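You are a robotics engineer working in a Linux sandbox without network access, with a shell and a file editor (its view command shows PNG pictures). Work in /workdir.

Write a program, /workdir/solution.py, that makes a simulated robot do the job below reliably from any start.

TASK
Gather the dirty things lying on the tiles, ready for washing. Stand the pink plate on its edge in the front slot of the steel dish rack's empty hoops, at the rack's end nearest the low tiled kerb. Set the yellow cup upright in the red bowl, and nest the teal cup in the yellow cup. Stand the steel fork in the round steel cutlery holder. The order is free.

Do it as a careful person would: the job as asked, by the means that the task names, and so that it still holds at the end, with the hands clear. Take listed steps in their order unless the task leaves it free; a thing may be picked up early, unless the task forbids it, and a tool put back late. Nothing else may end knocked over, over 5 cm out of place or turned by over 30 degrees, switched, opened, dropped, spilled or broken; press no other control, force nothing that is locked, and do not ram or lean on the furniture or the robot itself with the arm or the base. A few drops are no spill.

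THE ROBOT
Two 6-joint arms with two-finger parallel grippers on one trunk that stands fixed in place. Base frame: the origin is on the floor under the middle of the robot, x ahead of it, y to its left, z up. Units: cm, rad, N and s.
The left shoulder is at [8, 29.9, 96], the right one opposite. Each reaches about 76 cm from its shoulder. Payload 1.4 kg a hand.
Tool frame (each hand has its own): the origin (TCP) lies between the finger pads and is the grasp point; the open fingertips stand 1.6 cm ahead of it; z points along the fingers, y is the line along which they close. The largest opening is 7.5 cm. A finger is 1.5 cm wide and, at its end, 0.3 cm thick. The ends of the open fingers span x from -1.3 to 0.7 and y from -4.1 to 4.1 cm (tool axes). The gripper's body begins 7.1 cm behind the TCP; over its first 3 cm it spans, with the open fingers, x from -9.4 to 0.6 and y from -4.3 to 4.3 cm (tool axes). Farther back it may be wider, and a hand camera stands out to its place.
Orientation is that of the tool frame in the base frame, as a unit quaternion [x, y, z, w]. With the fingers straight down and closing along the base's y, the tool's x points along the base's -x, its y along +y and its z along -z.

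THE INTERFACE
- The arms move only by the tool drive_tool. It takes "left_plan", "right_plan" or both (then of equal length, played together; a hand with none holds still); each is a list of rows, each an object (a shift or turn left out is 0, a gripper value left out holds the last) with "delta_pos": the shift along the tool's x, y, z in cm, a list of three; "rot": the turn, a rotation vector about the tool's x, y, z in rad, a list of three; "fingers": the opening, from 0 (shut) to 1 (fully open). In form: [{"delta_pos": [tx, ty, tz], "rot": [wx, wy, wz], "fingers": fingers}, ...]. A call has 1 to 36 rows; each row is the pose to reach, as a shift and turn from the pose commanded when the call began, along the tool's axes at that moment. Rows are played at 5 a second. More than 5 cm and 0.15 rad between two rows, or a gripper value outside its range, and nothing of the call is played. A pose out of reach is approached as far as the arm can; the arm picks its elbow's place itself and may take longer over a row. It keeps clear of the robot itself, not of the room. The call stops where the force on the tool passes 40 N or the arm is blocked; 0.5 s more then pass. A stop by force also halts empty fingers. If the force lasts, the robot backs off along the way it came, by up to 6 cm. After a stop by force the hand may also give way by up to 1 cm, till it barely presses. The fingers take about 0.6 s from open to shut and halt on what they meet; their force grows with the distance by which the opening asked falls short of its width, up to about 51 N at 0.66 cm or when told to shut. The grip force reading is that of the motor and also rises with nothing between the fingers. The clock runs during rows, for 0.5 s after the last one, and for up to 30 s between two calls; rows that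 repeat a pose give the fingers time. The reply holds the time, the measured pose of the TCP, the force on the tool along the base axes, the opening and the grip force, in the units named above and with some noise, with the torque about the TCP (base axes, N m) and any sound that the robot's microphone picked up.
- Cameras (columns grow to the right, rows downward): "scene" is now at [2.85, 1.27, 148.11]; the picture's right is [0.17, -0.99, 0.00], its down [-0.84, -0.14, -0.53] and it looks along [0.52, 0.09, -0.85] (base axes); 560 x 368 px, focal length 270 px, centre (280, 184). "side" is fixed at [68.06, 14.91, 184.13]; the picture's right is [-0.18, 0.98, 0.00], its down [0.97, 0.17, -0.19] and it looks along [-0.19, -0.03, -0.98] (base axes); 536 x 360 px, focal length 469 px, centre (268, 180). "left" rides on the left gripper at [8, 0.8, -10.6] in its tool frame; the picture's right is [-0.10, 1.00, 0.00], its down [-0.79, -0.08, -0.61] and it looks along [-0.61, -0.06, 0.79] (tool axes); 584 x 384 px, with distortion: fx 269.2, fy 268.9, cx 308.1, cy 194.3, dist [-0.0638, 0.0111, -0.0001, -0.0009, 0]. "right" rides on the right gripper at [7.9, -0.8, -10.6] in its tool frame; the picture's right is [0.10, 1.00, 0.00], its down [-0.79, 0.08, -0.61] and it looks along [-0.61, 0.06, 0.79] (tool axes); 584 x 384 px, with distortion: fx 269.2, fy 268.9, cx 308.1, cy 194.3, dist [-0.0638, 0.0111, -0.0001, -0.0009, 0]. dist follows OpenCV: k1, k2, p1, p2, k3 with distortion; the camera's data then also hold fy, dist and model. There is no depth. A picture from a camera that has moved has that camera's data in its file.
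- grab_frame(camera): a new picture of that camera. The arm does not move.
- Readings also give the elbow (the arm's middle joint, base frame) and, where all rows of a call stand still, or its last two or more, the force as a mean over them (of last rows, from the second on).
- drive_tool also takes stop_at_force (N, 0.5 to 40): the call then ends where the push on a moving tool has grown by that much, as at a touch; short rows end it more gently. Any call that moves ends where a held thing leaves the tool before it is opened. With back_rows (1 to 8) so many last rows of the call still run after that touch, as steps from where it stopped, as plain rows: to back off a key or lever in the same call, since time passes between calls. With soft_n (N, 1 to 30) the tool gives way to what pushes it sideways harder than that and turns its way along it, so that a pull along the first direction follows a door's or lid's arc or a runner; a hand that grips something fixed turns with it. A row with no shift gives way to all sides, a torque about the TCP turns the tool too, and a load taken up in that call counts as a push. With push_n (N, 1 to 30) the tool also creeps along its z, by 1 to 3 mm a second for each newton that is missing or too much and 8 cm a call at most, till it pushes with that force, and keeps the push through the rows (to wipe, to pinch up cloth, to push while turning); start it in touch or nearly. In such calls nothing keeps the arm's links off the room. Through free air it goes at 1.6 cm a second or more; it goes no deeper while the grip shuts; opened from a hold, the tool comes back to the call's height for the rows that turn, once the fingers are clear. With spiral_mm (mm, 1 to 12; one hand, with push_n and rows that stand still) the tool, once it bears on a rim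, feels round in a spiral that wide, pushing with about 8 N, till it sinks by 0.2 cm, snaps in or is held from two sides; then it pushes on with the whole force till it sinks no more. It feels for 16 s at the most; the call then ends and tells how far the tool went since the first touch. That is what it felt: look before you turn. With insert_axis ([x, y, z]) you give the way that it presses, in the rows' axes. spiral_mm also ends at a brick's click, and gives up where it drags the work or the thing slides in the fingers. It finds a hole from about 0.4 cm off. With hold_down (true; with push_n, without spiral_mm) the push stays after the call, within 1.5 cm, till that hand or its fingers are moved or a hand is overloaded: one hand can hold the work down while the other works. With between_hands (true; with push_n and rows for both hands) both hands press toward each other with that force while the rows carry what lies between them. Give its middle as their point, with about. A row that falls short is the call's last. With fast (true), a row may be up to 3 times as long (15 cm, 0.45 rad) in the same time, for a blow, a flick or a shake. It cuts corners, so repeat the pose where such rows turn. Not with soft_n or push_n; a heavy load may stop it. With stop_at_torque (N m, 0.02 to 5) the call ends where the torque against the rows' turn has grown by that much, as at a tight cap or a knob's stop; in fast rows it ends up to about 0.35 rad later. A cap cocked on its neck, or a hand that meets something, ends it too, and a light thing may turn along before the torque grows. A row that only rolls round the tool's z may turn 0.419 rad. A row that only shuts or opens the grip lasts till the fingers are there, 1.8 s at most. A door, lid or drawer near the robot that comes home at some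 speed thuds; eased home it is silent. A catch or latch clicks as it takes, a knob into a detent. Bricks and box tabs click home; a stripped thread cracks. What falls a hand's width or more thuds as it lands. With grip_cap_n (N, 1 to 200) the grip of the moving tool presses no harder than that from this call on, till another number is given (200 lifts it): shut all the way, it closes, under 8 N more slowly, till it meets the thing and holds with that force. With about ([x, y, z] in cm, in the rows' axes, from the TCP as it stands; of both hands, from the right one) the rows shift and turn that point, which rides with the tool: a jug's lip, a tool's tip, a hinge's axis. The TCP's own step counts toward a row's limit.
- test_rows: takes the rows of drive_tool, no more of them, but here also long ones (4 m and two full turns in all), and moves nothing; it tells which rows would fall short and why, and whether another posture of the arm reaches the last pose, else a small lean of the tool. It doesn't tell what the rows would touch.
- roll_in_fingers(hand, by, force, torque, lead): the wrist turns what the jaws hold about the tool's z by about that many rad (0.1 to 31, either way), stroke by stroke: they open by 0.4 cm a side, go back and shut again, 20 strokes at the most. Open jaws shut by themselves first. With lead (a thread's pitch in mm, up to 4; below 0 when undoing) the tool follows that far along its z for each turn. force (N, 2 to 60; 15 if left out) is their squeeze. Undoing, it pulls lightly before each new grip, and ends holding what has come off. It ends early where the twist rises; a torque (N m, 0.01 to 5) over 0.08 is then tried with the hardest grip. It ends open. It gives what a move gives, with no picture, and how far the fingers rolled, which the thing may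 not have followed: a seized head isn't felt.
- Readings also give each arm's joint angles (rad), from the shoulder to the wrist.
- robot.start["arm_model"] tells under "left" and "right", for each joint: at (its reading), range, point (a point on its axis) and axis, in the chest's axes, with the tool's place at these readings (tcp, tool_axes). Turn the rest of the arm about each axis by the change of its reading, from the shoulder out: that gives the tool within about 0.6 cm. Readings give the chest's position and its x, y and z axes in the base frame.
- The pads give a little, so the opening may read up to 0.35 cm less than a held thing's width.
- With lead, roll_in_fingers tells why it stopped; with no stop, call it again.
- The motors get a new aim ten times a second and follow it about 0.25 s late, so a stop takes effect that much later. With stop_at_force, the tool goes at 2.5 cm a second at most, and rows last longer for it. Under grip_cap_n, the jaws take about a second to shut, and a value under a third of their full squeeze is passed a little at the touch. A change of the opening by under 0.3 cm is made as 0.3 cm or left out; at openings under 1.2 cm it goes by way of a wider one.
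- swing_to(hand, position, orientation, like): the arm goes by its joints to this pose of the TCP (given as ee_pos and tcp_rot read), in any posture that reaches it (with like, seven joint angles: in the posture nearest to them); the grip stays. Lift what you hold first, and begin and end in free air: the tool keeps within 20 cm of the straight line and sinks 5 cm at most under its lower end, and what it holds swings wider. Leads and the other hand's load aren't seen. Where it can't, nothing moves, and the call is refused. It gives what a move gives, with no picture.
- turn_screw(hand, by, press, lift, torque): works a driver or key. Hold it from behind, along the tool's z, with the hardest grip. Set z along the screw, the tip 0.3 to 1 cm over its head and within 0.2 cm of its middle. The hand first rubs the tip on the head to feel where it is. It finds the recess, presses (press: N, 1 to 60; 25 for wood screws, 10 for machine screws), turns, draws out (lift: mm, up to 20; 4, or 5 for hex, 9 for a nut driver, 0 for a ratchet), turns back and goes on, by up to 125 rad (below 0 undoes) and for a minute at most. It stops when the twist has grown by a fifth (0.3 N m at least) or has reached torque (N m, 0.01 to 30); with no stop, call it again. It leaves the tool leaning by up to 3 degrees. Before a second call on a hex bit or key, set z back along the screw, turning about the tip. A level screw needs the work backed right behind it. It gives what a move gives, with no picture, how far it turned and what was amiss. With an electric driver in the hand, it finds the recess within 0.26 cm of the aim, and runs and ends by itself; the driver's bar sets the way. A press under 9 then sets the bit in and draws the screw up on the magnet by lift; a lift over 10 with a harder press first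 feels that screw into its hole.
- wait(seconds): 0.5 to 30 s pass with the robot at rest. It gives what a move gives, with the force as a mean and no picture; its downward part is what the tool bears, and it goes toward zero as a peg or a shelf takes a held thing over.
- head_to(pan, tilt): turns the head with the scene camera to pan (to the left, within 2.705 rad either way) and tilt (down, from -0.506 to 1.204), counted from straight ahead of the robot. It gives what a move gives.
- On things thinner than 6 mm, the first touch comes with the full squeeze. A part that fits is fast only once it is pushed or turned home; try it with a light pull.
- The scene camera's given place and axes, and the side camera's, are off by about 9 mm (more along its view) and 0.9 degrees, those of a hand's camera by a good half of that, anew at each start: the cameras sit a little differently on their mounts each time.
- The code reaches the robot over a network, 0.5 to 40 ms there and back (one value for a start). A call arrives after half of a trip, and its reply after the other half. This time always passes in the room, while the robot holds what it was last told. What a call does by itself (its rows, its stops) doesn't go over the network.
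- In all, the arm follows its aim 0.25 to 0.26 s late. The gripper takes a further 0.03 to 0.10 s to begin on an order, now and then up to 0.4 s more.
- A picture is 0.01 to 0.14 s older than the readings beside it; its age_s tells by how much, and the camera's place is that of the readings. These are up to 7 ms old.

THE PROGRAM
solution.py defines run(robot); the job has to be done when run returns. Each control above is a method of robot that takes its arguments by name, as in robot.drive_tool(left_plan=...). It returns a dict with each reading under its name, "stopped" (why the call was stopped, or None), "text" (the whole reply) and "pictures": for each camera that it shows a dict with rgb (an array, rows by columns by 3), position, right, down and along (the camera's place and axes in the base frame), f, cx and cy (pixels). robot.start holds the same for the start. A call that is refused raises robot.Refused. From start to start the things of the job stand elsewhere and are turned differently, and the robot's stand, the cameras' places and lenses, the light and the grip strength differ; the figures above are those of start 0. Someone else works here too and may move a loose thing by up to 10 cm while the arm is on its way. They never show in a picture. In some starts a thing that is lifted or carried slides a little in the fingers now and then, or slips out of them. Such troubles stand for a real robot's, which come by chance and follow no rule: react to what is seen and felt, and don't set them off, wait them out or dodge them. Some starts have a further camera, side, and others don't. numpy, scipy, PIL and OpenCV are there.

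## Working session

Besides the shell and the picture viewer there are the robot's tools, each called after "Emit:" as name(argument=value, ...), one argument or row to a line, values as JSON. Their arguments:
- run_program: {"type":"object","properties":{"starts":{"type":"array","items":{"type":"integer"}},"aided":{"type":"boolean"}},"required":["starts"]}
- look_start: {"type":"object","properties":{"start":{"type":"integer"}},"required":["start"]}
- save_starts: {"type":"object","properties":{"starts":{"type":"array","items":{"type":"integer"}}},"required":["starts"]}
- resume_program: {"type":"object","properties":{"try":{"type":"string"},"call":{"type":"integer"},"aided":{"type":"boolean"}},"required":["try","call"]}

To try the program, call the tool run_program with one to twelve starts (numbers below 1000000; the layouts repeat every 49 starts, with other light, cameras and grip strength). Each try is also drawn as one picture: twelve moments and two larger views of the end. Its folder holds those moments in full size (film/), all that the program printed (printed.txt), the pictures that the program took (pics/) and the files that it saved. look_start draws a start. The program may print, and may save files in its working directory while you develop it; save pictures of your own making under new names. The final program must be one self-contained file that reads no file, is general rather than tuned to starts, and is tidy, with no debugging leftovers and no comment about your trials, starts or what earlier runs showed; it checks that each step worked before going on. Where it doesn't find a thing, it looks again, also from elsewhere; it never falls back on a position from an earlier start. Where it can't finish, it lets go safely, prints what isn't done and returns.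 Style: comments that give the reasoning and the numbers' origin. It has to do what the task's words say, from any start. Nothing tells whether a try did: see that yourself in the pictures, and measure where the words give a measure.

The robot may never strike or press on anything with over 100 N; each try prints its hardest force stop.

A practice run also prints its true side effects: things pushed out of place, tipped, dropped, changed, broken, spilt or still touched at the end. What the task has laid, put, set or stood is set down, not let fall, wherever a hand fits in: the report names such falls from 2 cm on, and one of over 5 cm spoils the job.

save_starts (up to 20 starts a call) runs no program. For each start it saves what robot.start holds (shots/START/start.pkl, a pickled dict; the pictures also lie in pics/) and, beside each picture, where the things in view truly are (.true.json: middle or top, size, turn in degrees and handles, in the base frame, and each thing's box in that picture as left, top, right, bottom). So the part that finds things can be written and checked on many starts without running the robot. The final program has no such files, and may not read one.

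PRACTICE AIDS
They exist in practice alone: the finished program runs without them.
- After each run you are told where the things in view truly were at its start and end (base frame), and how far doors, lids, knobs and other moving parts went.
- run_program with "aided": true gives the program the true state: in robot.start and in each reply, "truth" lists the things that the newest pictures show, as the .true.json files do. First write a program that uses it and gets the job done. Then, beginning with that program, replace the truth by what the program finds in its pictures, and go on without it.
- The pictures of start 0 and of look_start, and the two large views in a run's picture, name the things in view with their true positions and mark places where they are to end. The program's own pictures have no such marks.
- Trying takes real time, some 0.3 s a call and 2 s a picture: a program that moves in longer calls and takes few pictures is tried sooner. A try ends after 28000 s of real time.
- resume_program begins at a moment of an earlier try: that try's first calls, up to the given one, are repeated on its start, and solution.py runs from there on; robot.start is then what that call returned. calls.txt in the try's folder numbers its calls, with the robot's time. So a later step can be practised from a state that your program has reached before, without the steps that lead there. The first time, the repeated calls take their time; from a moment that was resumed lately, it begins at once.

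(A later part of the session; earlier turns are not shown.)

Emit:
run_program(
  starts=[257234,116508,223819,715241,204417,213331,3861,9519,337281,346932,267266,268286],
)

```text
start 257234: the program ran to its end; ended at 210 s after 119 calls; force stops 0; side effects: none; picture: runs/073_start257234/film.png
truly, at the start (base frame, cm): pink plate middle [51.7, 30.9, 76.7], turned -77.0 degrees; left front plate slot top [82.4, 25.2, 84.5], turned -85.0 degrees; yellow cup middle [59.0, 9.9, 79.0], turned -85.0 degrees; dirty bowl top [30.9, 27.8, 76.0], turned 93.0 degrees; teal cup middle [47.8, 8.1, 79.0], turned -74.0 degrees; dirty cup top [59.0, 9.9, 75.6], turned -85.0 degrees; fork middle [32.4, 4.1, 76.1], turned -26.0 degrees; spoon holder top [54.2, -7.7, 75.4], turned -39.0 degrees; big wash pot middle [51.9, -40.4, 81.3], turned -98.0 degrees; steel wok turner middle [60.4, -35.9, 85.1], turned -153.0 degrees; steel spoon holder middle [54.2, -7.7, 80.8], turned -39.0 degrees; red bowl middle [30.9, 27.8, 78.2], turned 93.0 degrees
truly, at the end (base frame, cm): pink plate middle [83.7, 25.1, 94.6], turned 80.0 degrees; left front plate slot top [82.4, 25.2, 84.5], turned -85.0 degrees; yellow cup middle [30.9, 28.2, 80.0], turned -1.0 degrees; dirty bowl top [30.9, 27.8, 76.0], turned 93.0 degrees; teal cup middle [30.9, 28.2, 84.5], turned -52.0 degrees; dirty cup top [30.9, 28.2, 76.6], turned -1.0 degrees; fork middle [55.8, -7.0, 83.3], turned -156.0 degrees; spoon holder top [54.2, -7.7, 75.4], turned -39.0 degrees; red bowl middle [30.9, 27.8, 78.2], turned 93.0 degrees; big wash pot middle [51.9, -40.4, 81.3], turned -98.0 degrees; white soap tub middle [54.1, -69.7, 107.6], turned 23.0 degrees
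All four things are in their places.

start 116508: the program ran to its end; ended at 218 s after 123 calls; force stops 0; side effects: none; picture: runs/073_start116508/film.png
truly, at the start (base frame, cm): pink plate middle [51.3, 23.0, 76.7], turned -168.0 degrees; left front plate slot top [77.0, 16.6, 84.5], turned -88.0 degrees; yellow cup middle [52.9, 2.6, 79.0], turned -88.0 degrees; dirty bowl top [27.3, 18.8, 76.0], turned -88.0 degrees; teal cup middle [35.3, 3.7, 79.0], turned -90.0 degrees; dirty cup top [52.9, 2.6, 75.6], turned -88.0 degrees; fork middle [27.8, -5.8, 76.1], turned -97.0 degrees; spoon holder top [48.2, -13.7, 75.4], turned -98.0 degrees; big wash pot middle [43.2, -47.4, 81.3], turned -101.0 degrees; steel wok turner middle [51.9, -43.3, 85.1], turned -156.0 degrees; steel spoon holder middle [48.2, -13.7, 80.8], turned -98.0 degrees; blue scouring sponge middle [62.1, -15.1, 75.9]; red bowl middle [27.3, 18.8, 78.2], turned -88.0 degrees; blue tap lever middle [34.1, -58.6, 120.2], turned to 0.0 degrees (shut 0.0, open 90.0)
truly, at the end (base frame, cm): pink plate middle [78.2, 16.5, 94.4], turned 84.0 degrees; left front plate slot top [77.0, 16.6, 84.5], turned -88.0 degrees; yellow cup middle [27.7, 19.5, 80.0], turned 33.0 degrees; dirty bowl top [27.1, 18.6, 76.0], turned -89.0 degrees; teal cup middle [27.7, 19.5, 84.5], turned -45.0 degrees; dirty cup top [27.7, 19.5, 76.6], turned 33.0 degrees; fork middle [50.0, -14.4, 83.3], turned 160.0 degrees; spoon holder top [48.3, -13.7, 75.4], turned -98.0 degrees; blue tap lever middle [34.1, -58.6, 120.2], turned to 0.0 degrees (shut 0.0, open 90.0); big wash pot middle [43.2, -47.4, 81.3], turned -101.0 degrees; steel wok turner middle [51.9, -43.3, 85.1], turned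 -156.0 degrees; white soap tub middle [43.9, -76.8, 107.6], turned 20.0 degrees; red bowl middle [27.1, 18.6, 78.2], turned -89.0 degrees
truly, parts that move: blue tap lever turns from 0 (shut) to 90 (open) degrees: 0 at the start, 0 to 0 on the way, 0 at the end
All four things are in their places.

start 223819: the program ran to its end; ended at 241 s after 137 calls; force stops 0; side effects: none; picture: runs/073_start223819/film.png
truly, at the start (base frame, cm): pink plate middle [49.2, 11.8, 76.7], turned 7.0 degrees; left front plate slot top [74.7, 6.3, 84.5], turned -91.0 degrees; yellow cup middle [49.9, -6.5, 79.0], turned -91.0 degrees; dirty bowl top [26.2, 16.8, 76.0], turned -100.0 degrees; teal cup middle [36.3, -7.3, 79.0], turned -57.0 degrees; dirty cup top [49.9, -6.5, 75.6], turned -91.0 degrees; fork middle [26.5, -26.5, 76.1], turned -12.0 degrees; spoon holder top [44.6, -23.6, 75.4], turned 178.0 degrees; red bowl middle [26.2, 16.8, 78.2], turned -100.0 degrees; steel spoon holder middle [44.6, -23.6, 80.8], turned 178.0 degrees
truly, at the end (base frame, cm): pink plate middle [75.9, 6.1, 94.5], turned -86.0 degrees; left front plate slot top [74.7, 6.3, 84.5], turned -91.0 degrees; yellow cup middle [26.2, 17.7, 80.0], turned 2.0 degrees; dirty bowl top [26.2, 16.8, 76.0], turned -100.0 degrees; teal cup middle [26.2, 17.7, 84.8], turned 32.0 degrees; dirty cup top [26.2, 17.7, 76.6], turned 2.0 degrees; fork middle [45.6, -21.9, 83.3], turned -117.0 degrees; spoon holder top [44.7, -23.5, 75.4], turned 178.0 degrees; steel spoon holder middle [44.7, -23.5, 80.8], turned 178.0 degrees; red bowl middle [26.2, 16.8, 78.2], turned -100.0 degrees; steel wok turner middle [46.5, -52.2, 85.1], turned -159.0 degrees; big wash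 pot middle [37.6, -55.8, 81.3], turned -104.0 degrees; blue scouring sponge middle [58.2, -24.6, 75.9]
pink plate: the pink plate is not where it was
All four things are in their places.

start 715241: the program ran to its end; ended at 384 s after 191 calls; force stops 0; side effects: none; picture: runs/073_start715241/film.png
truly, at the start (base frame, cm): pink plate middle [51.5, 26.9, 76.7], turned 37.0 degrees; left front plate slot top [74.7, 38.4, 84.5], turned -50.0 degrees; yellow cup middle [60.1, 9.1, 79.0], turned 123.0 degrees; dirty bowl top [31.2, 10.6, 76.0], turned 49.0 degrees; teal cup middle [54.2, -2.1, 79.0], turned -127.0 degrees; dirty cup top [60.1, 9.1, 75.6], turned 123.0 degrees; fork middle [47.9, -12.8, 76.1], turned -61.0 degrees; spoon holder top [67.7, 0.9, 75.4], turned -59.0 degrees; steel spoon holder middle [67.7, 0.9, 80.8], turned -59.0 degrees; plaster chip middle [34.5, 79.0, 75.1], turned 20.0 degrees; red bowl middle [31.2, 10.6, 78.2], turned 49.0 degrees
truly, at the end (base frame, cm): pink plate middle [75.3, 38.3, 95.1], turned -57.0 degrees; left front plate slot top [74.7, 38.4, 84.5], turned -50.0 degrees; yellow cup middle [31.7, 10.1, 80.0], turned 39.0 degrees; dirty bowl top [31.2, 10.6, 76.0], turned 49.0 degrees; teal cup middle [31.7, 10.1, 84.5], turned 142.0 degrees; dirty cup top [31.7, 10.1, 76.6], turned 39.0 degrees; fork middle [69.5, 1.6, 83.3], turned -171.0 degrees; spoon holder top [67.7, 0.9, 75.4], turned -59.0 degrees; sponge middle [-4.7, 78.8, 76.6]
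teal cup: the fingers missed the teal cup
pink plate: no arm can take the pink plate and bring it to its place
pink plate: no arm can take the pink plate and bring it to its place
pink plate: no arm can take the pink plate and bring it to its place
All four things are in their places.

start 204417: the program ran to its end; ended at 253 s after 136 calls; force stops 0; side effects: none; picture: runs/073_start204417/film.png
truly, at the start (base frame, cm): pink plate middle [53.5, 22.6, 76.7], turned 6.0 degrees; left front plate slot top [77.8, 20.8, 84.5], turned -84.0 degrees; yellow cup middle [54.8, 5.0, 79.0], turned -84.0 degrees; dirty bowl top [29.2, 22.4, 76.0], turned -170.0 degrees; teal cup middle [32.2, 4.1, 79.0], turned 43.0 degrees; dirty cup top [54.8, 5.0, 75.6], turned -84.0 degrees; fork middle [37.6, -13.3, 76.1], turned -105.0 degrees; spoon holder top [50.4, -10.6, 75.4], turned 28.0 degrees; big wash pot middle [49.0, -45.5, 81.3], turned -97.0 degrees; steel wok turner middle [57.4, -40.8, 85.1], turned -151.0 degrees; steel spoon holder middle [50.4, -10.6, 80.8], turned 28.0 degrees; red bowl middle [29.2, 22.4, 78.2], turned -170.0 degrees; blue scouring sponge middle [65.4, -11.9, 75.9]
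truly, at the end (base frame, cm): pink plate middle [79.0, 20.8, 94.4], turned 157.0 degrees; left front plate slot top [77.8, 20.8, 84.5], turned -84.0 degrees; yellow cup middle [29.9, 23.0, 80.0], turned 14.0 degrees; dirty bowl top [29.2, 22.4, 76.0], turned -170.0 degrees; teal cup middle [29.9, 22.9, 84.8], turned 113.0 degrees; dirty cup top [29.9, 23.0, 76.6], turned 14.0 degrees; fork middle [52.3, -10.6, 83.3], turned -174.0 degrees; spoon holder top [50.5, -10.6, 75.4], turned 28.0 degrees; red bowl middle [29.2, 22.4, 78.2], turned -170.0 degrees; big wash pot middle [49.0, -45.5, 81.3], turned -97.0 degrees
fork: the right arm was stopped: stopped in row 5 (right hand): the held thing left the tool; the commanded pose is now the measured one
All four things are in their places.

start 213331: the program ran to its end; ended at 405 s after 216 calls; force stops 0; side effects: none; picture: runs/073_start213331/film.png
truly, at the start (base frame, cm): pink plate middle [53.7, -37.0, 76.7], turned 146.0 degrees; left front plate slot top [68.7, -59.9, 84.5], turned -132.0 degrees; yellow cup middle [41.7, -53.1, 79.0], turned -132.0 degrees; dirty bowl top [39.7, -16.6, 76.0], turned 62.0 degrees; teal cup middle [23.5, -50.9, 79.0], turned 147.0 degrees; dirty cup top [41.7, -53.1, 75.6], turned -132.0 degrees; fork middle [9.2, -46.7, 76.1], turned -121.0 degrees; spoon holder top [22.4, -66.5, 75.4], turned 140.0 degrees; red bowl middle [39.7, -16.6, 78.2], turned 62.0 degrees; steel spoon holder middle [22.4, -66.5, 80.8], turned 140.0 degrees
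truly, at the end (base frame, cm): pink plate middle [69.5, -60.9, 94.6], turned -127.0 degrees; left front plate slot top [68.7, -59.9, 84.5], turned -132.0 degrees; yellow cup middle [39.1, -16.4, 80.0], turned -152.0 degrees; dirty bowl top [39.7, -16.6, 76.0], turned 62.0 degrees; teal cup middle [39.1, -16.4, 84.5], turned -75.0 degrees; dirty cup top [39.1, -16.4, 76.6], turned -152.0 degrees; fork middle [23.8, -67.8, 83.3], turned 133.0 degrees; spoon holder top [22.5, -66.6, 75.4], turned 140.0 degrees; steel spoon holder middle [22.5, -66.6, 80.8], turned 140.0 degrees; steel wok turner middle [9.0, -85.2, 85.1], turned 160.0 degrees; blue scouring sponge middle [35.9, -72.2, 75.9]; big wash pot middle [-0.1, -82.1, 81.3], turned -145.0 degrees
truly, parts that move: blue tap lever turns from 0 (shut) to 90 (open) degrees: 0 at the start, 0 to 0 on the way, 0 at the end
teal cup: the teal cup does not sit in the fingers as it should
fork: the right arm was stopped: stopped in row 5 (right hand): the held thing left the tool; the commanded pose is now the measured one
fork: the right arm was stopped: stopped in row 5 (right hand): the held thing left the tool; the commanded pose is now the measured one
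fork: the right arm was stopped: stopped in row 5 (right hand): the held thing left the tool; the commanded pose is now the measured one
All four things are in their places.

start 3861: the program ran to its end; ended at 257 s after 149 calls; force stops 0; side effects: none; picture: runs/073_start3861/film.png
truly, at the start (base frame, cm): pink plate middle [50.8, 6.3, 76.7], turned -97.0 degrees; left front plate slot top [76.1, -1.2, 84.5], turned -97.0 degrees; yellow cup middle [46.8, -13.5, 79.0], turned -99.0 degrees; dirty bowl top [28.6, 16.3, 76.0], turned 145.0 degrees; teal cup middle [36.1, -8.4, 79.0], turned -107.0 degrees; dirty cup top [46.8, -13.5, 75.6], turned -99.0 degrees; fork middle [20.5, -18.4, 76.1], turned 79.0 degrees; spoon holder top [42.3, -26.3, 75.4], turned -8.0 degrees; red bowl middle [28.6, 16.3, 78.2], turned 145.0 degrees; steel spoon holder middle [42.3, -26.3, 80.8], turned -8.0 degrees; blue scouring sponge middle [56.6, -30.2, 75.9]
truly, at the end (base frame, cm): pink plate middle [77.4, -1.5, 94.5], turned 68.0 degrees; left front plate slot top [76.1, -1.2, 84.5], turned -97.0 degrees; yellow cup middle [28.9, 17.4, 80.0], turned -19.0 degrees; dirty bowl top [28.6, 16.3, 76.0], turned 145.0 degrees; teal cup middle [29.0, 17.4, 84.5], turned -70.0 degrees; dirty cup top [28.9, 17.4, 76.6], turned -19.0 degrees; fork middle [43.7, -24.9, 83.3], turned -127.0 degrees; spoon holder top [42.4, -26.2, 75.4], turned -8.0 degrees; steel wok turner middle [42.3, -56.6, 85.1], turned -164.0 degrees; big wash pot middle [33.0, -59.3, 81.3], turned -110.0 degrees; steel spoon holder middle [42.4, -26.2, 80.8], turned -8.0 degrees; red bowl middle [28.6, 16.3, 78.2], turned 145.0 degrees; white soap tub middle [29.3,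 -88.5, 107.6], turned 11.0 degrees
All four things are in their places.

start 9519: the program ran to its end; ended at 265 s after 149 calls; force stops 0; side effects: none; picture: runs/073_start9519/film.png
truly, at the start (base frame, cm): pink plate middle [49.6, 22.7, 76.7], turned 36.0 degrees; left front plate slot top [76.1, 34.3, 84.5], turned -52.0 degrees; yellow cup middle [65.0, 8.7, 79.0], turned -52.0 degrees; dirty bowl top [32.0, 8.5, 76.0], turned -38.0 degrees; teal cup middle [52.1, -2.5, 79.0], turned -35.0 degrees; dirty cup top [65.0, 8.7, 75.6], turned -52.0 degrees; fork middle [51.1, -13.6, 76.1], turned -54.0 degrees; spoon holder top [72.9, -11.6, 75.4], turned -163.0 degrees; red bowl middle [32.0, 8.5, 78.2], turned -38.0 degrees; steel spoon holder middle [72.9, -11.6, 80.8], turned -163.0 degrees; flat grinding stone middle [78.3, 39.1, 76.5], turned -52.0 degrees
truly, at the end (base frame, cm): pink plate middle [76.5, 34.0, 95.4], turned -62.0 degrees; left front plate slot top [76.1, 34.3, 84.5], turned -52.0 degrees; yellow cup middle [32.5, 8.2, 80.0], turned -104.0 degrees; dirty bowl top [32.0, 8.5, 76.0], turned -38.0 degrees; teal cup middle [32.5, 8.2, 84.5], turned -1.0 degrees; dirty cup top [32.5, 8.2, 76.6], turned -104.0 degrees; fork middle [74.6, -11.0, 83.3], turned -164.0 degrees; spoon holder top [72.9, -11.6, 75.4], turned -163.0 degrees
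truly, parts that move: blue tap lever turns from 0 (shut) to 90 (open) degrees: 0 at the start, 0 to 0 on the way, 0 at the end
All four things are in their places.

start 337281: the program ran to its end; ended at 224 s after 114 calls; force stops 0; side effects: none; picture: runs/073_start337281/film.png
truly, at the start (base frame, cm): pink plate middle [52.8, 25.3, 76.7], turned -97.0 degrees; left front plate slot top [79.4, 19.2, 84.5], turned -90.0 degrees; yellow cup middle [50.4, 7.8, 79.0], turned 97.0 degrees; dirty bowl top [27.8, 23.9, 76.0], turned 91.0 degrees; teal cup middle [41.0, 8.1, 79.0], turned 89.0 degrees; dirty cup top [50.4, 7.8, 75.6], turned 97.0 degrees; fork middle [31.8, -13.1, 76.1], turned 33.0 degrees; spoon holder top [48.6, -5.3, 75.4], turned -16.0 degrees; steel wok turner middle [52.2, -39.7, 85.1], turned -158.0 degrees; big wash pot middle [43.4, -43.5, 81.3], turned -103.0 degrees; steel spoon holder middle [48.6, -5.3, 80.8], turned -16.0 degrees; blue scouring sponge middle [63.4, -11.9, 75.9]; red bowl middle [27.8, 23.9, 78.2], turned 91.0 degrees; old pipe offcut middle [75.0, -53.4, 74.8], turned -90.0 degrees
truly, at the end (base frame, cm): pink plate middle [80.6, 19.1, 94.4], turned 102.0 degrees; left front plate slot top [79.4, 19.2, 84.5], turned -90.0 degrees; yellow cup middle [28.2, 24.3, 80.0], turned 72.0 degrees; dirty bowl top [27.8, 23.9, 76.0], turned 91.0 degrees; teal cup middle [28.2, 24.3, 85.0], turned 161.0 degrees; dirty cup top [28.2, 24.3, 76.6], turned 72.0 degrees; fork middle [49.2, -7.1, 83.4], turned 100.0 degrees; spoon holder top [48.6, -5.3, 75.4], turned -16.0 degrees; red bowl middle [27.8, 23.9, 78.2], turned 91.0 degrees; big wash pot middle [43.4, -43.5, 81.3], turned -103.0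 degrees; white soap tub middle [43.1, -72.9, 107.6], turned 18.0 degrees; steel wok turner middle [52.2, -39.7, 85.1], turned -158.0 degrees
truly, parts that move: blue tap lever turns from 0 (shut) to 90 (open) degrees: 0 at the start, 0 to 0 on the way, 0 at the end
All four things are in their places.

start 346932: the program ran to its end; ended at 400 s after 181 calls; force stops 0; side effects: none; picture: runs/073_start346932/film.png
truly, at the start (base frame, cm): pink plate middle [44.6, 38.9, 76.7], turned -45.0 degrees; left front plate slot top [70.2, 55.1, 84.5], turned -45.0 degrees; yellow cup middle [60.8, 25.8, 79.0], turned -49.0 degrees; dirty bowl top [32.4, 21.3, 76.0], turned 137.0 degrees; teal cup middle [51.1, 20.0, 79.0], turned 149.0 degrees; dirty cup top [60.8, 25.8, 75.6], turned -49.0 degrees; fork middle [59.7, -0.6, 76.1], turned -150.0 degrees; spoon holder top [66.6, 15.7, 75.4], turned -45.0 degrees; red bowl middle [32.4, 21.3, 78.2], turned 137.0 degrees
truly, at the end (base frame, cm): pink plate middle [71.2, 55.9, 94.4], turned -166.0 degrees; left front plate slot top [70.2, 55.1, 84.5], turned -45.0 degrees; yellow cup middle [32.8, 22.0, 80.0], turned 0.0 degrees; dirty bowl top [32.4, 21.3, 76.0], turned 137.0 degrees; teal cup middle [32.8, 22.0, 84.5], turned 155.0 degrees; dirty cup top [32.8, 22.0, 76.6], turned 0.0 degrees; fork middle [68.4, 15.0, 83.3], turned 165.0 degrees; spoon holder top [66.6, 15.7, 75.4], turned -45.0 degrees; red bowl middle [32.4, 21.3, 78.2], turned 137.0 degrees
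yellow cup: the yellow cup is not where it was
All four things are in their places.

start 267266: the program ran to its end; ended at 355 s after 141 calls; force stops 0; side effects: dirty cup tipped; picture: runs/073_start267266/film.png
truly, at the start (base frame, cm): pink plate middle [55.8, 20.2, 76.7], turned 96.0 degrees; left front plate slot top [81.7, 18.0, 84.5], turned -84.0 degrees; yellow cup middle [58.7, 2.2, 79.0], turned -84.0 degrees; dirty bowl top [31.2, 6.0, 76.0], turned 7.0 degrees; teal cup middle [46.1, -0.4, 79.0], turned 20.0 degrees; dirty cup top [58.7, 2.2, 75.6], turned -84.0 degrees; fork middle [36.3, -21.5, 76.1], turned -44.0 degrees; spoon holder top [54.0, -10.4, 75.4], turned -84.0 degrees; big wash pot middle [52.8, -48.3, 81.3], turned -97.0 degrees; steel wok turner middle [61.2, -43.6, 85.1], turned -151.0 degrees; steel spoon holder middle [54.0, -10.4, 80.8], turned -84.0 degrees; red bowl middle [31.2, 6.0, 78.2], turned 7.0 degrees; blue scouring sponge middle [69.3, -14.7, 75.9]
truly, at the end (base frame, cm): pink plate middle [83.0, 18.0, 94.4], turned -26.0 degrees; left front plate slot top [81.7, 18.0, 84.5], turned -84.0 degrees; yellow cup middle [27.3, 24.7, 78.4], turned 98.0 degrees; dirty bowl top [31.2, 6.0, 76.0], turned 7.0 degrees; teal cup middle [46.1, -0.4, 79.0], turned 20.0 degrees; dirty cup top [24.0, 25.3, 77.9], turned 98.0 degrees; fork middle [55.9, -10.3, 83.3], turned -176.0 degrees; spoon holder top [54.1, -10.4, 75.4], turned -84.0 degrees; big wash pot middle [52.8, -48.3, 81.3], turned -97.0 degrees; steel wok turner middle [61.2, -43.6, 85.1], turned -151.0 degrees
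truly, parts that move: blue tap lever turns from 0 (shut) to 90 (open) degrees: 0 at the start, 0 to 0 on the way, 0 at the end
yellow cup: the yellow cup is not where it was
yellow cup: the left arm was stopped: stopped in row 9 (left hand): the held thing left the tool; the commanded pose is now the measured one
yellow cup: no arm can take the yellow cup and bring it to its place
yellow cup: no arm can take the yellow cup and bring it to its place
yellow cup: no arm can take the yellow cup and bring it to its place
yellow cup: no arm can take the yellow cup and bring it to its place
yellow cup: no arm can take the yellow cup and bring it to its place
yellow cup: no arm can take the yellow cup and bring it to its place
Not done: yellow cup, teal cup

start 268286: the program ran to its end; ended at 197 s after 113 calls; force stops 0; side effects: none; picture: runs/073_start268286/film.png
truly, at the start (base frame, cm): pink plate middle [50.5, 29.2, 76.7], turned -88.0 degrees; left front plate slot top [80.3, 23.8, 84.5], turned -88.0 degrees; yellow cup middle [53.5, 9.2, 79.0], turned 4.0 degrees; dirty bowl top [29.1, 28.6, 76.0], turned -168.0 degrees; teal cup middle [40.6, 12.5, 79.0], turned 178.0 degrees; dirty cup top [53.5, 9.2, 75.6], turned 4.0 degrees; fork middle [32.2, -5.3, 76.1], turned -155.0 degrees; spoon holder top [51.2, -5.0, 75.4], turned -168.0 degrees; big wash pot middle [47.2, -40.6, 81.3], turned -101.0 degrees; steel wok turner middle [55.9, -36.4, 85.1], turned -155.0 degrees; steel spoon holder middle [51.2, -5.0, 80.8], turned -168.0 degrees; red bowl middle [29.1, 28.6, 78.2], turned -168.0 degrees; blue scouring sponge middle [65.8, -8.1, 75.9]
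truly, at the end (base frame, cm): pink plate middle [81.5, 23.6, 94.4], turned 73.0 degrees; left front plate slot top [80.3, 23.8, 84.5], turned -88.0 degrees; yellow cup middle [29.2, 29.1, 80.0], turned -69.0 degrees; dirty bowl top [29.1, 28.6, 76.0], turned -168.0 degrees; teal cup middle [29.2, 29.1, 84.9], turned -127.0 degrees; dirty cup top [29.2, 29.1, 76.6], turned -69.0 degrees; fork middle [52.7, -3.8, 83.3], turned -136.0 degrees; spoon holder top [51.3, -4.9, 75.4], turned -168.0 degrees; red bowl middle [29.1, 28.6, 78.2], turned -168.0 degrees; big wash pot middle [47.2, -40.6, 81.3], turned -101.0 degrees
All four things are in their places.
```

View /workdir/runs/073_start267266/film.png

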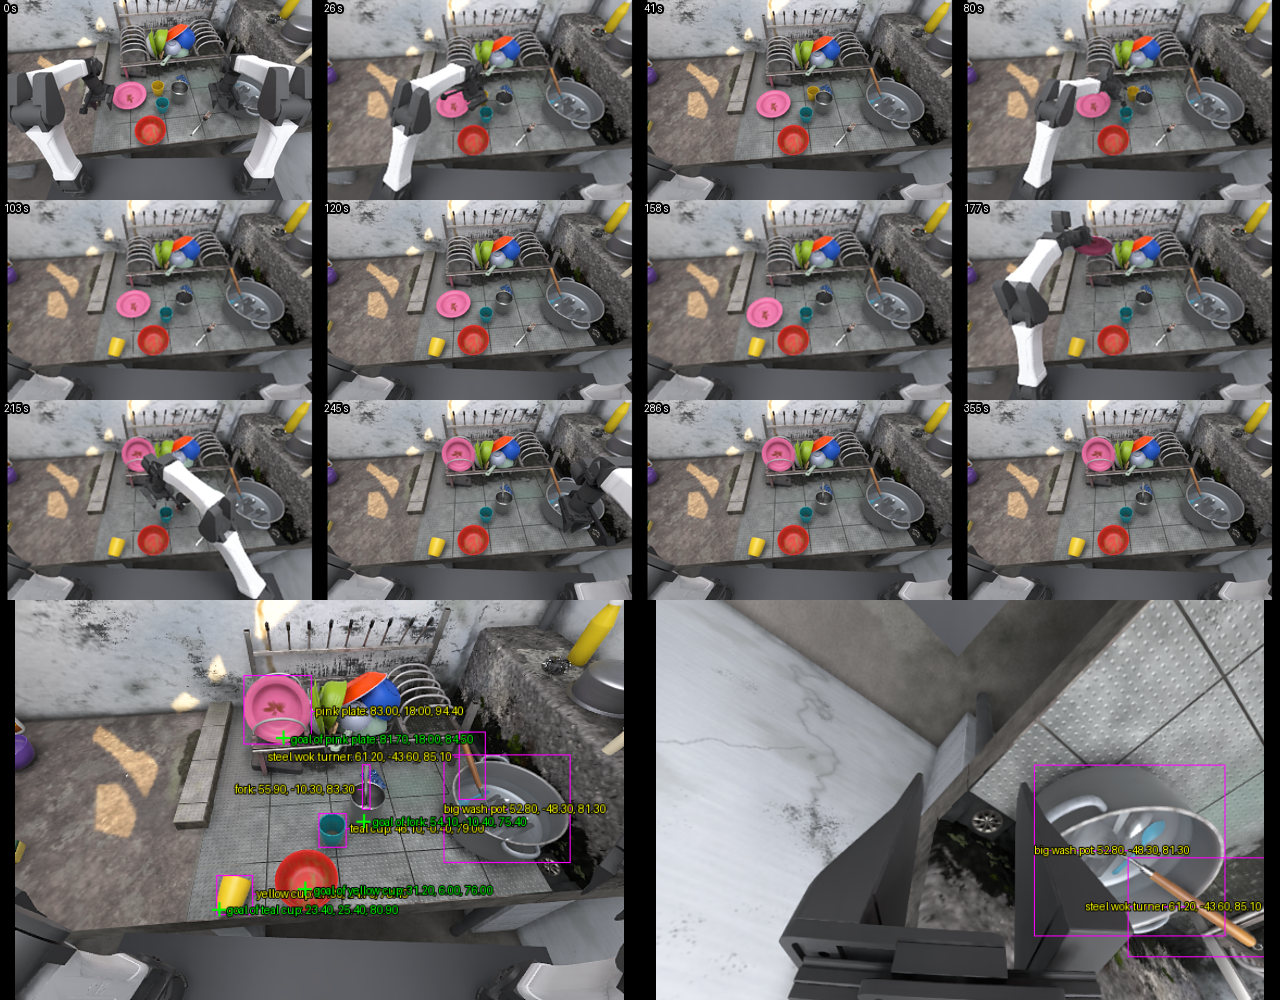

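```bash
cd /workdir && cp -r src src_v72 && cp solution.py solution_v72.py && sed -n 285,372p src/p7_steps.py; ls runs/073_start267266 runs/073_start267266/pics | head -80
```

```text
    def cup_spots(self, cup, puts, limit, obstacles):
        """Poses in which a cup can be left on the tiles, each with the effort that then remains.

        Let go at a tilt of under 33 degrees, it rights itself; from more it settles on its side.
        """
        raising = [cup_clasp(0, -50 * DEG, 1)] + [cup_grip(math.pi, sense, 20 * DEG) for sense in (1, -1)]
        for spot in [carry(cup.pose, cup.middle)[:2], *itertools.product(range(-50, -25, 6), range(-36, 19, 6))]:
            standing = on_tiles(cup, spot, 0, 0)
            later = least(self.cup_options(cup, standing, puts))[0] if self.has_room(cup, standing) else math.inf
            for tilt, yaw in itertools.product((0, 15, 80, 110), range(0, 360, 45)):
                pose = on_tiles(cup, spot, yaw * DEG, tilt * DEG)
                if later < limit and self.has_room(cup, pose):
                    rest = settled(cup, pose)
                    more = 0 if tilt < 45 else 2 + min(
                        self.taking(arm, rest, grip, obstacles[arm]) for arm in self.arms for grip in raising)
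                    yield later + more + 2 * apart(pose, rest)[1] + apart(pose, cup.pose)[0] / 40, pose

    def move_cup(self, cup, puts, limit):
        """Stands a fallen or hemmed-in cup where it takes less effort than the limit, or lays it better."""
        obstacles = {arm: self.obstacles(arm, (cup,), hollow=self.dishes) for arm in self.arms}
        azimuths = np.arange(0, 360, 15) * DEG
        kinds = [[cup_grip(a, sense, pitch * DEG, lean * DEG) for a in azimuths] for sense in (1, -1)
                 for pitch in (10, 30, 42) for lean in ((0, 18, 32, 42) if cup.pose[2, 2] > 0.95 else (0,))]
        # Slanted toward the mouth, the jaws' slide would meet the rim unless it is on the foot's side.
        kinds += [[cup_clasp(a, slant * DEG, facing) for a in azimuths] for facing in (1, -1)
                  for slant in (-55, -45, -35, -15, 0, 15, 30, 45, 60) if slant >= 0 or facing > 0]
        takes = [least((self.taking(arm, cup.pose, grip, obstacles[arm]), arm, grip, grips[0]) for grip in grips)
                 for arm in self.arms for grips in kinds]
        best = (math.inf,)
        for (effort, arm, grip, put), (later, pose) in itertools.product(
                takes, self.cup_spots(cup, puts, limit, obstacles)):
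            if effort + later < best[0]:
                down = pose @ inverse(put.held)
                laying = self.laying(arm, down, obstacles[arm], grip.opening)
                best = least([best, (effort + laying + later, arm, grip, down)])
        if best[0] == math.inf:
            return False
        arm, grip, down = easiest([best], cup)
        self.calibrate(arm, [cup.pose @ grip.hold])
        self.take_cup(arm, cup, grip)
        self.lay_down(arm, down, grip.opening)
        self.doubtful.add(cup)                 # it may roll
        return True

    def take_cup(self, arm, cup, grip):
        self.reach_for(arm, cup, grip)
        arm.glide(cup.pose @ grip.hold)
        if apart(arm.tool(), cup.pose @ grip.hold)[0] > 0.7:
            arm.glide(cup.pose @ grip.hold)
        if not self.close(arm, grip):
            raise Trouble(f"the fingers missed the {cup.name}")
        self.lift(arm, cup, grip)

    def set_cup(self, cup, container, rise):
        """Sets a cup into a container, where it comes to stand that much higher than the container."""
        seat = shift(*container.pose[:3, 3] + UP * rise)
        above = container.height + 3 - rise
        puts = []
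        # A hand that slants by more than 20 degrees loses a cup below it from its camera's sight.
        pitches = (20, 10, 30) if container is self.bowl else (20, 10)
        for arm, sense, pitch in itertools.product(self.arms, (1, -1), pitches):
            obstacles = self.obstacles(arm, (cup, self.yellow), hollow=(self.bowl,))
            grips = [cup_grip(a * DEG, sense, pitch * DEG) for a in range(0, 360, 15)]
            effort, put = least((self.effort(arm, [seat @ grip.hold, shift(z=above) @ seat @ grip.hold,
                                                   seat @ grip.hold @ shift(z=-6)], obstacles, 3), grip)
                                for grip in grips)
            if effort < math.inf:
                puts.append((effort + abs(pitch - 20) / 50, arm, grips, put))
        best = least(self.cup_options(cup, cup.pose, puts))
        if best[0] > AWKWARD and self.move_cup(cup, puts, best[0] - 1.5):
            return
        arm, grip, put = easiest([best], cup)
        spin = put.hold @ inverse(grip.hold)

        self.calibrate(arm, [cup.pose @ grip.hold, seat @ put.hold])
        self.take_cup(arm, cup, grip)

        arm.travel(arm.posture(shift(z=above) @ seat @ put.hold))
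        self.refit(self.look_in_hand(arm), container)
        axis = container.pose[:3, 2]
        seat = twist(np.r_[container.pose[:3, 3] + axis * rise, np.cross(UP, axis)])
        goal = seat @ spin @ inverse(arm.held)
        arm.glide(shift(z=1.5 if container is self.bowl else 4.3) @ goal, within=0.2)
        if arm.lower(goal) > 1.5:
            raise Trouble(f"the {cup.name} does not go down into the {container.name}")
        self.let_go(arm, 2.5)
        arm.back_out()

runs/073_start267266:
calls.txt
film
film.png
pics
printed.txt
solution.py

runs/073_start267266/pics:
000_left.json
000_left.png
000_right.json
000_right.png
000_scene.json
000_scene.png
000_side.json
000_side.png
008_scene.json
008_scene.png
011_left.json
011_left.png
013_left.json
013_left.png
015_left.json
015_left.png
018_left.json
018_left.png
022_scene.json
022_scene.png
025_right.json
025_right.png
027_right.json
027_right.png
029_right.json
029_right.png
031_right.json
031_right.png
038_left.json
038_left.png
041_left.json
041_left.png
055_scene.json
055_scene.png
057_left.json
057_left.png
060_scene.json
060_scene.png
062_left.json
062_left.png
068_left.json
068_left.png
071_left.json
071_left.png
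083_scene.json
083_scene.png
085_left.json
085_left.png
095_left.json
095_left.png
116_scene.json
116_scene.png
119_right.json
119_right.png
122_right.json
122_right.png
124_right.json
124_right.png
132_scene.json
132_scene.png
142_scene.json
142_scene.png
144_right.json
144_right.png
148_scene.json
148_scene.png
150_left.json
150_left.png
152_scene.json
152_scene.png
154_left.json
```

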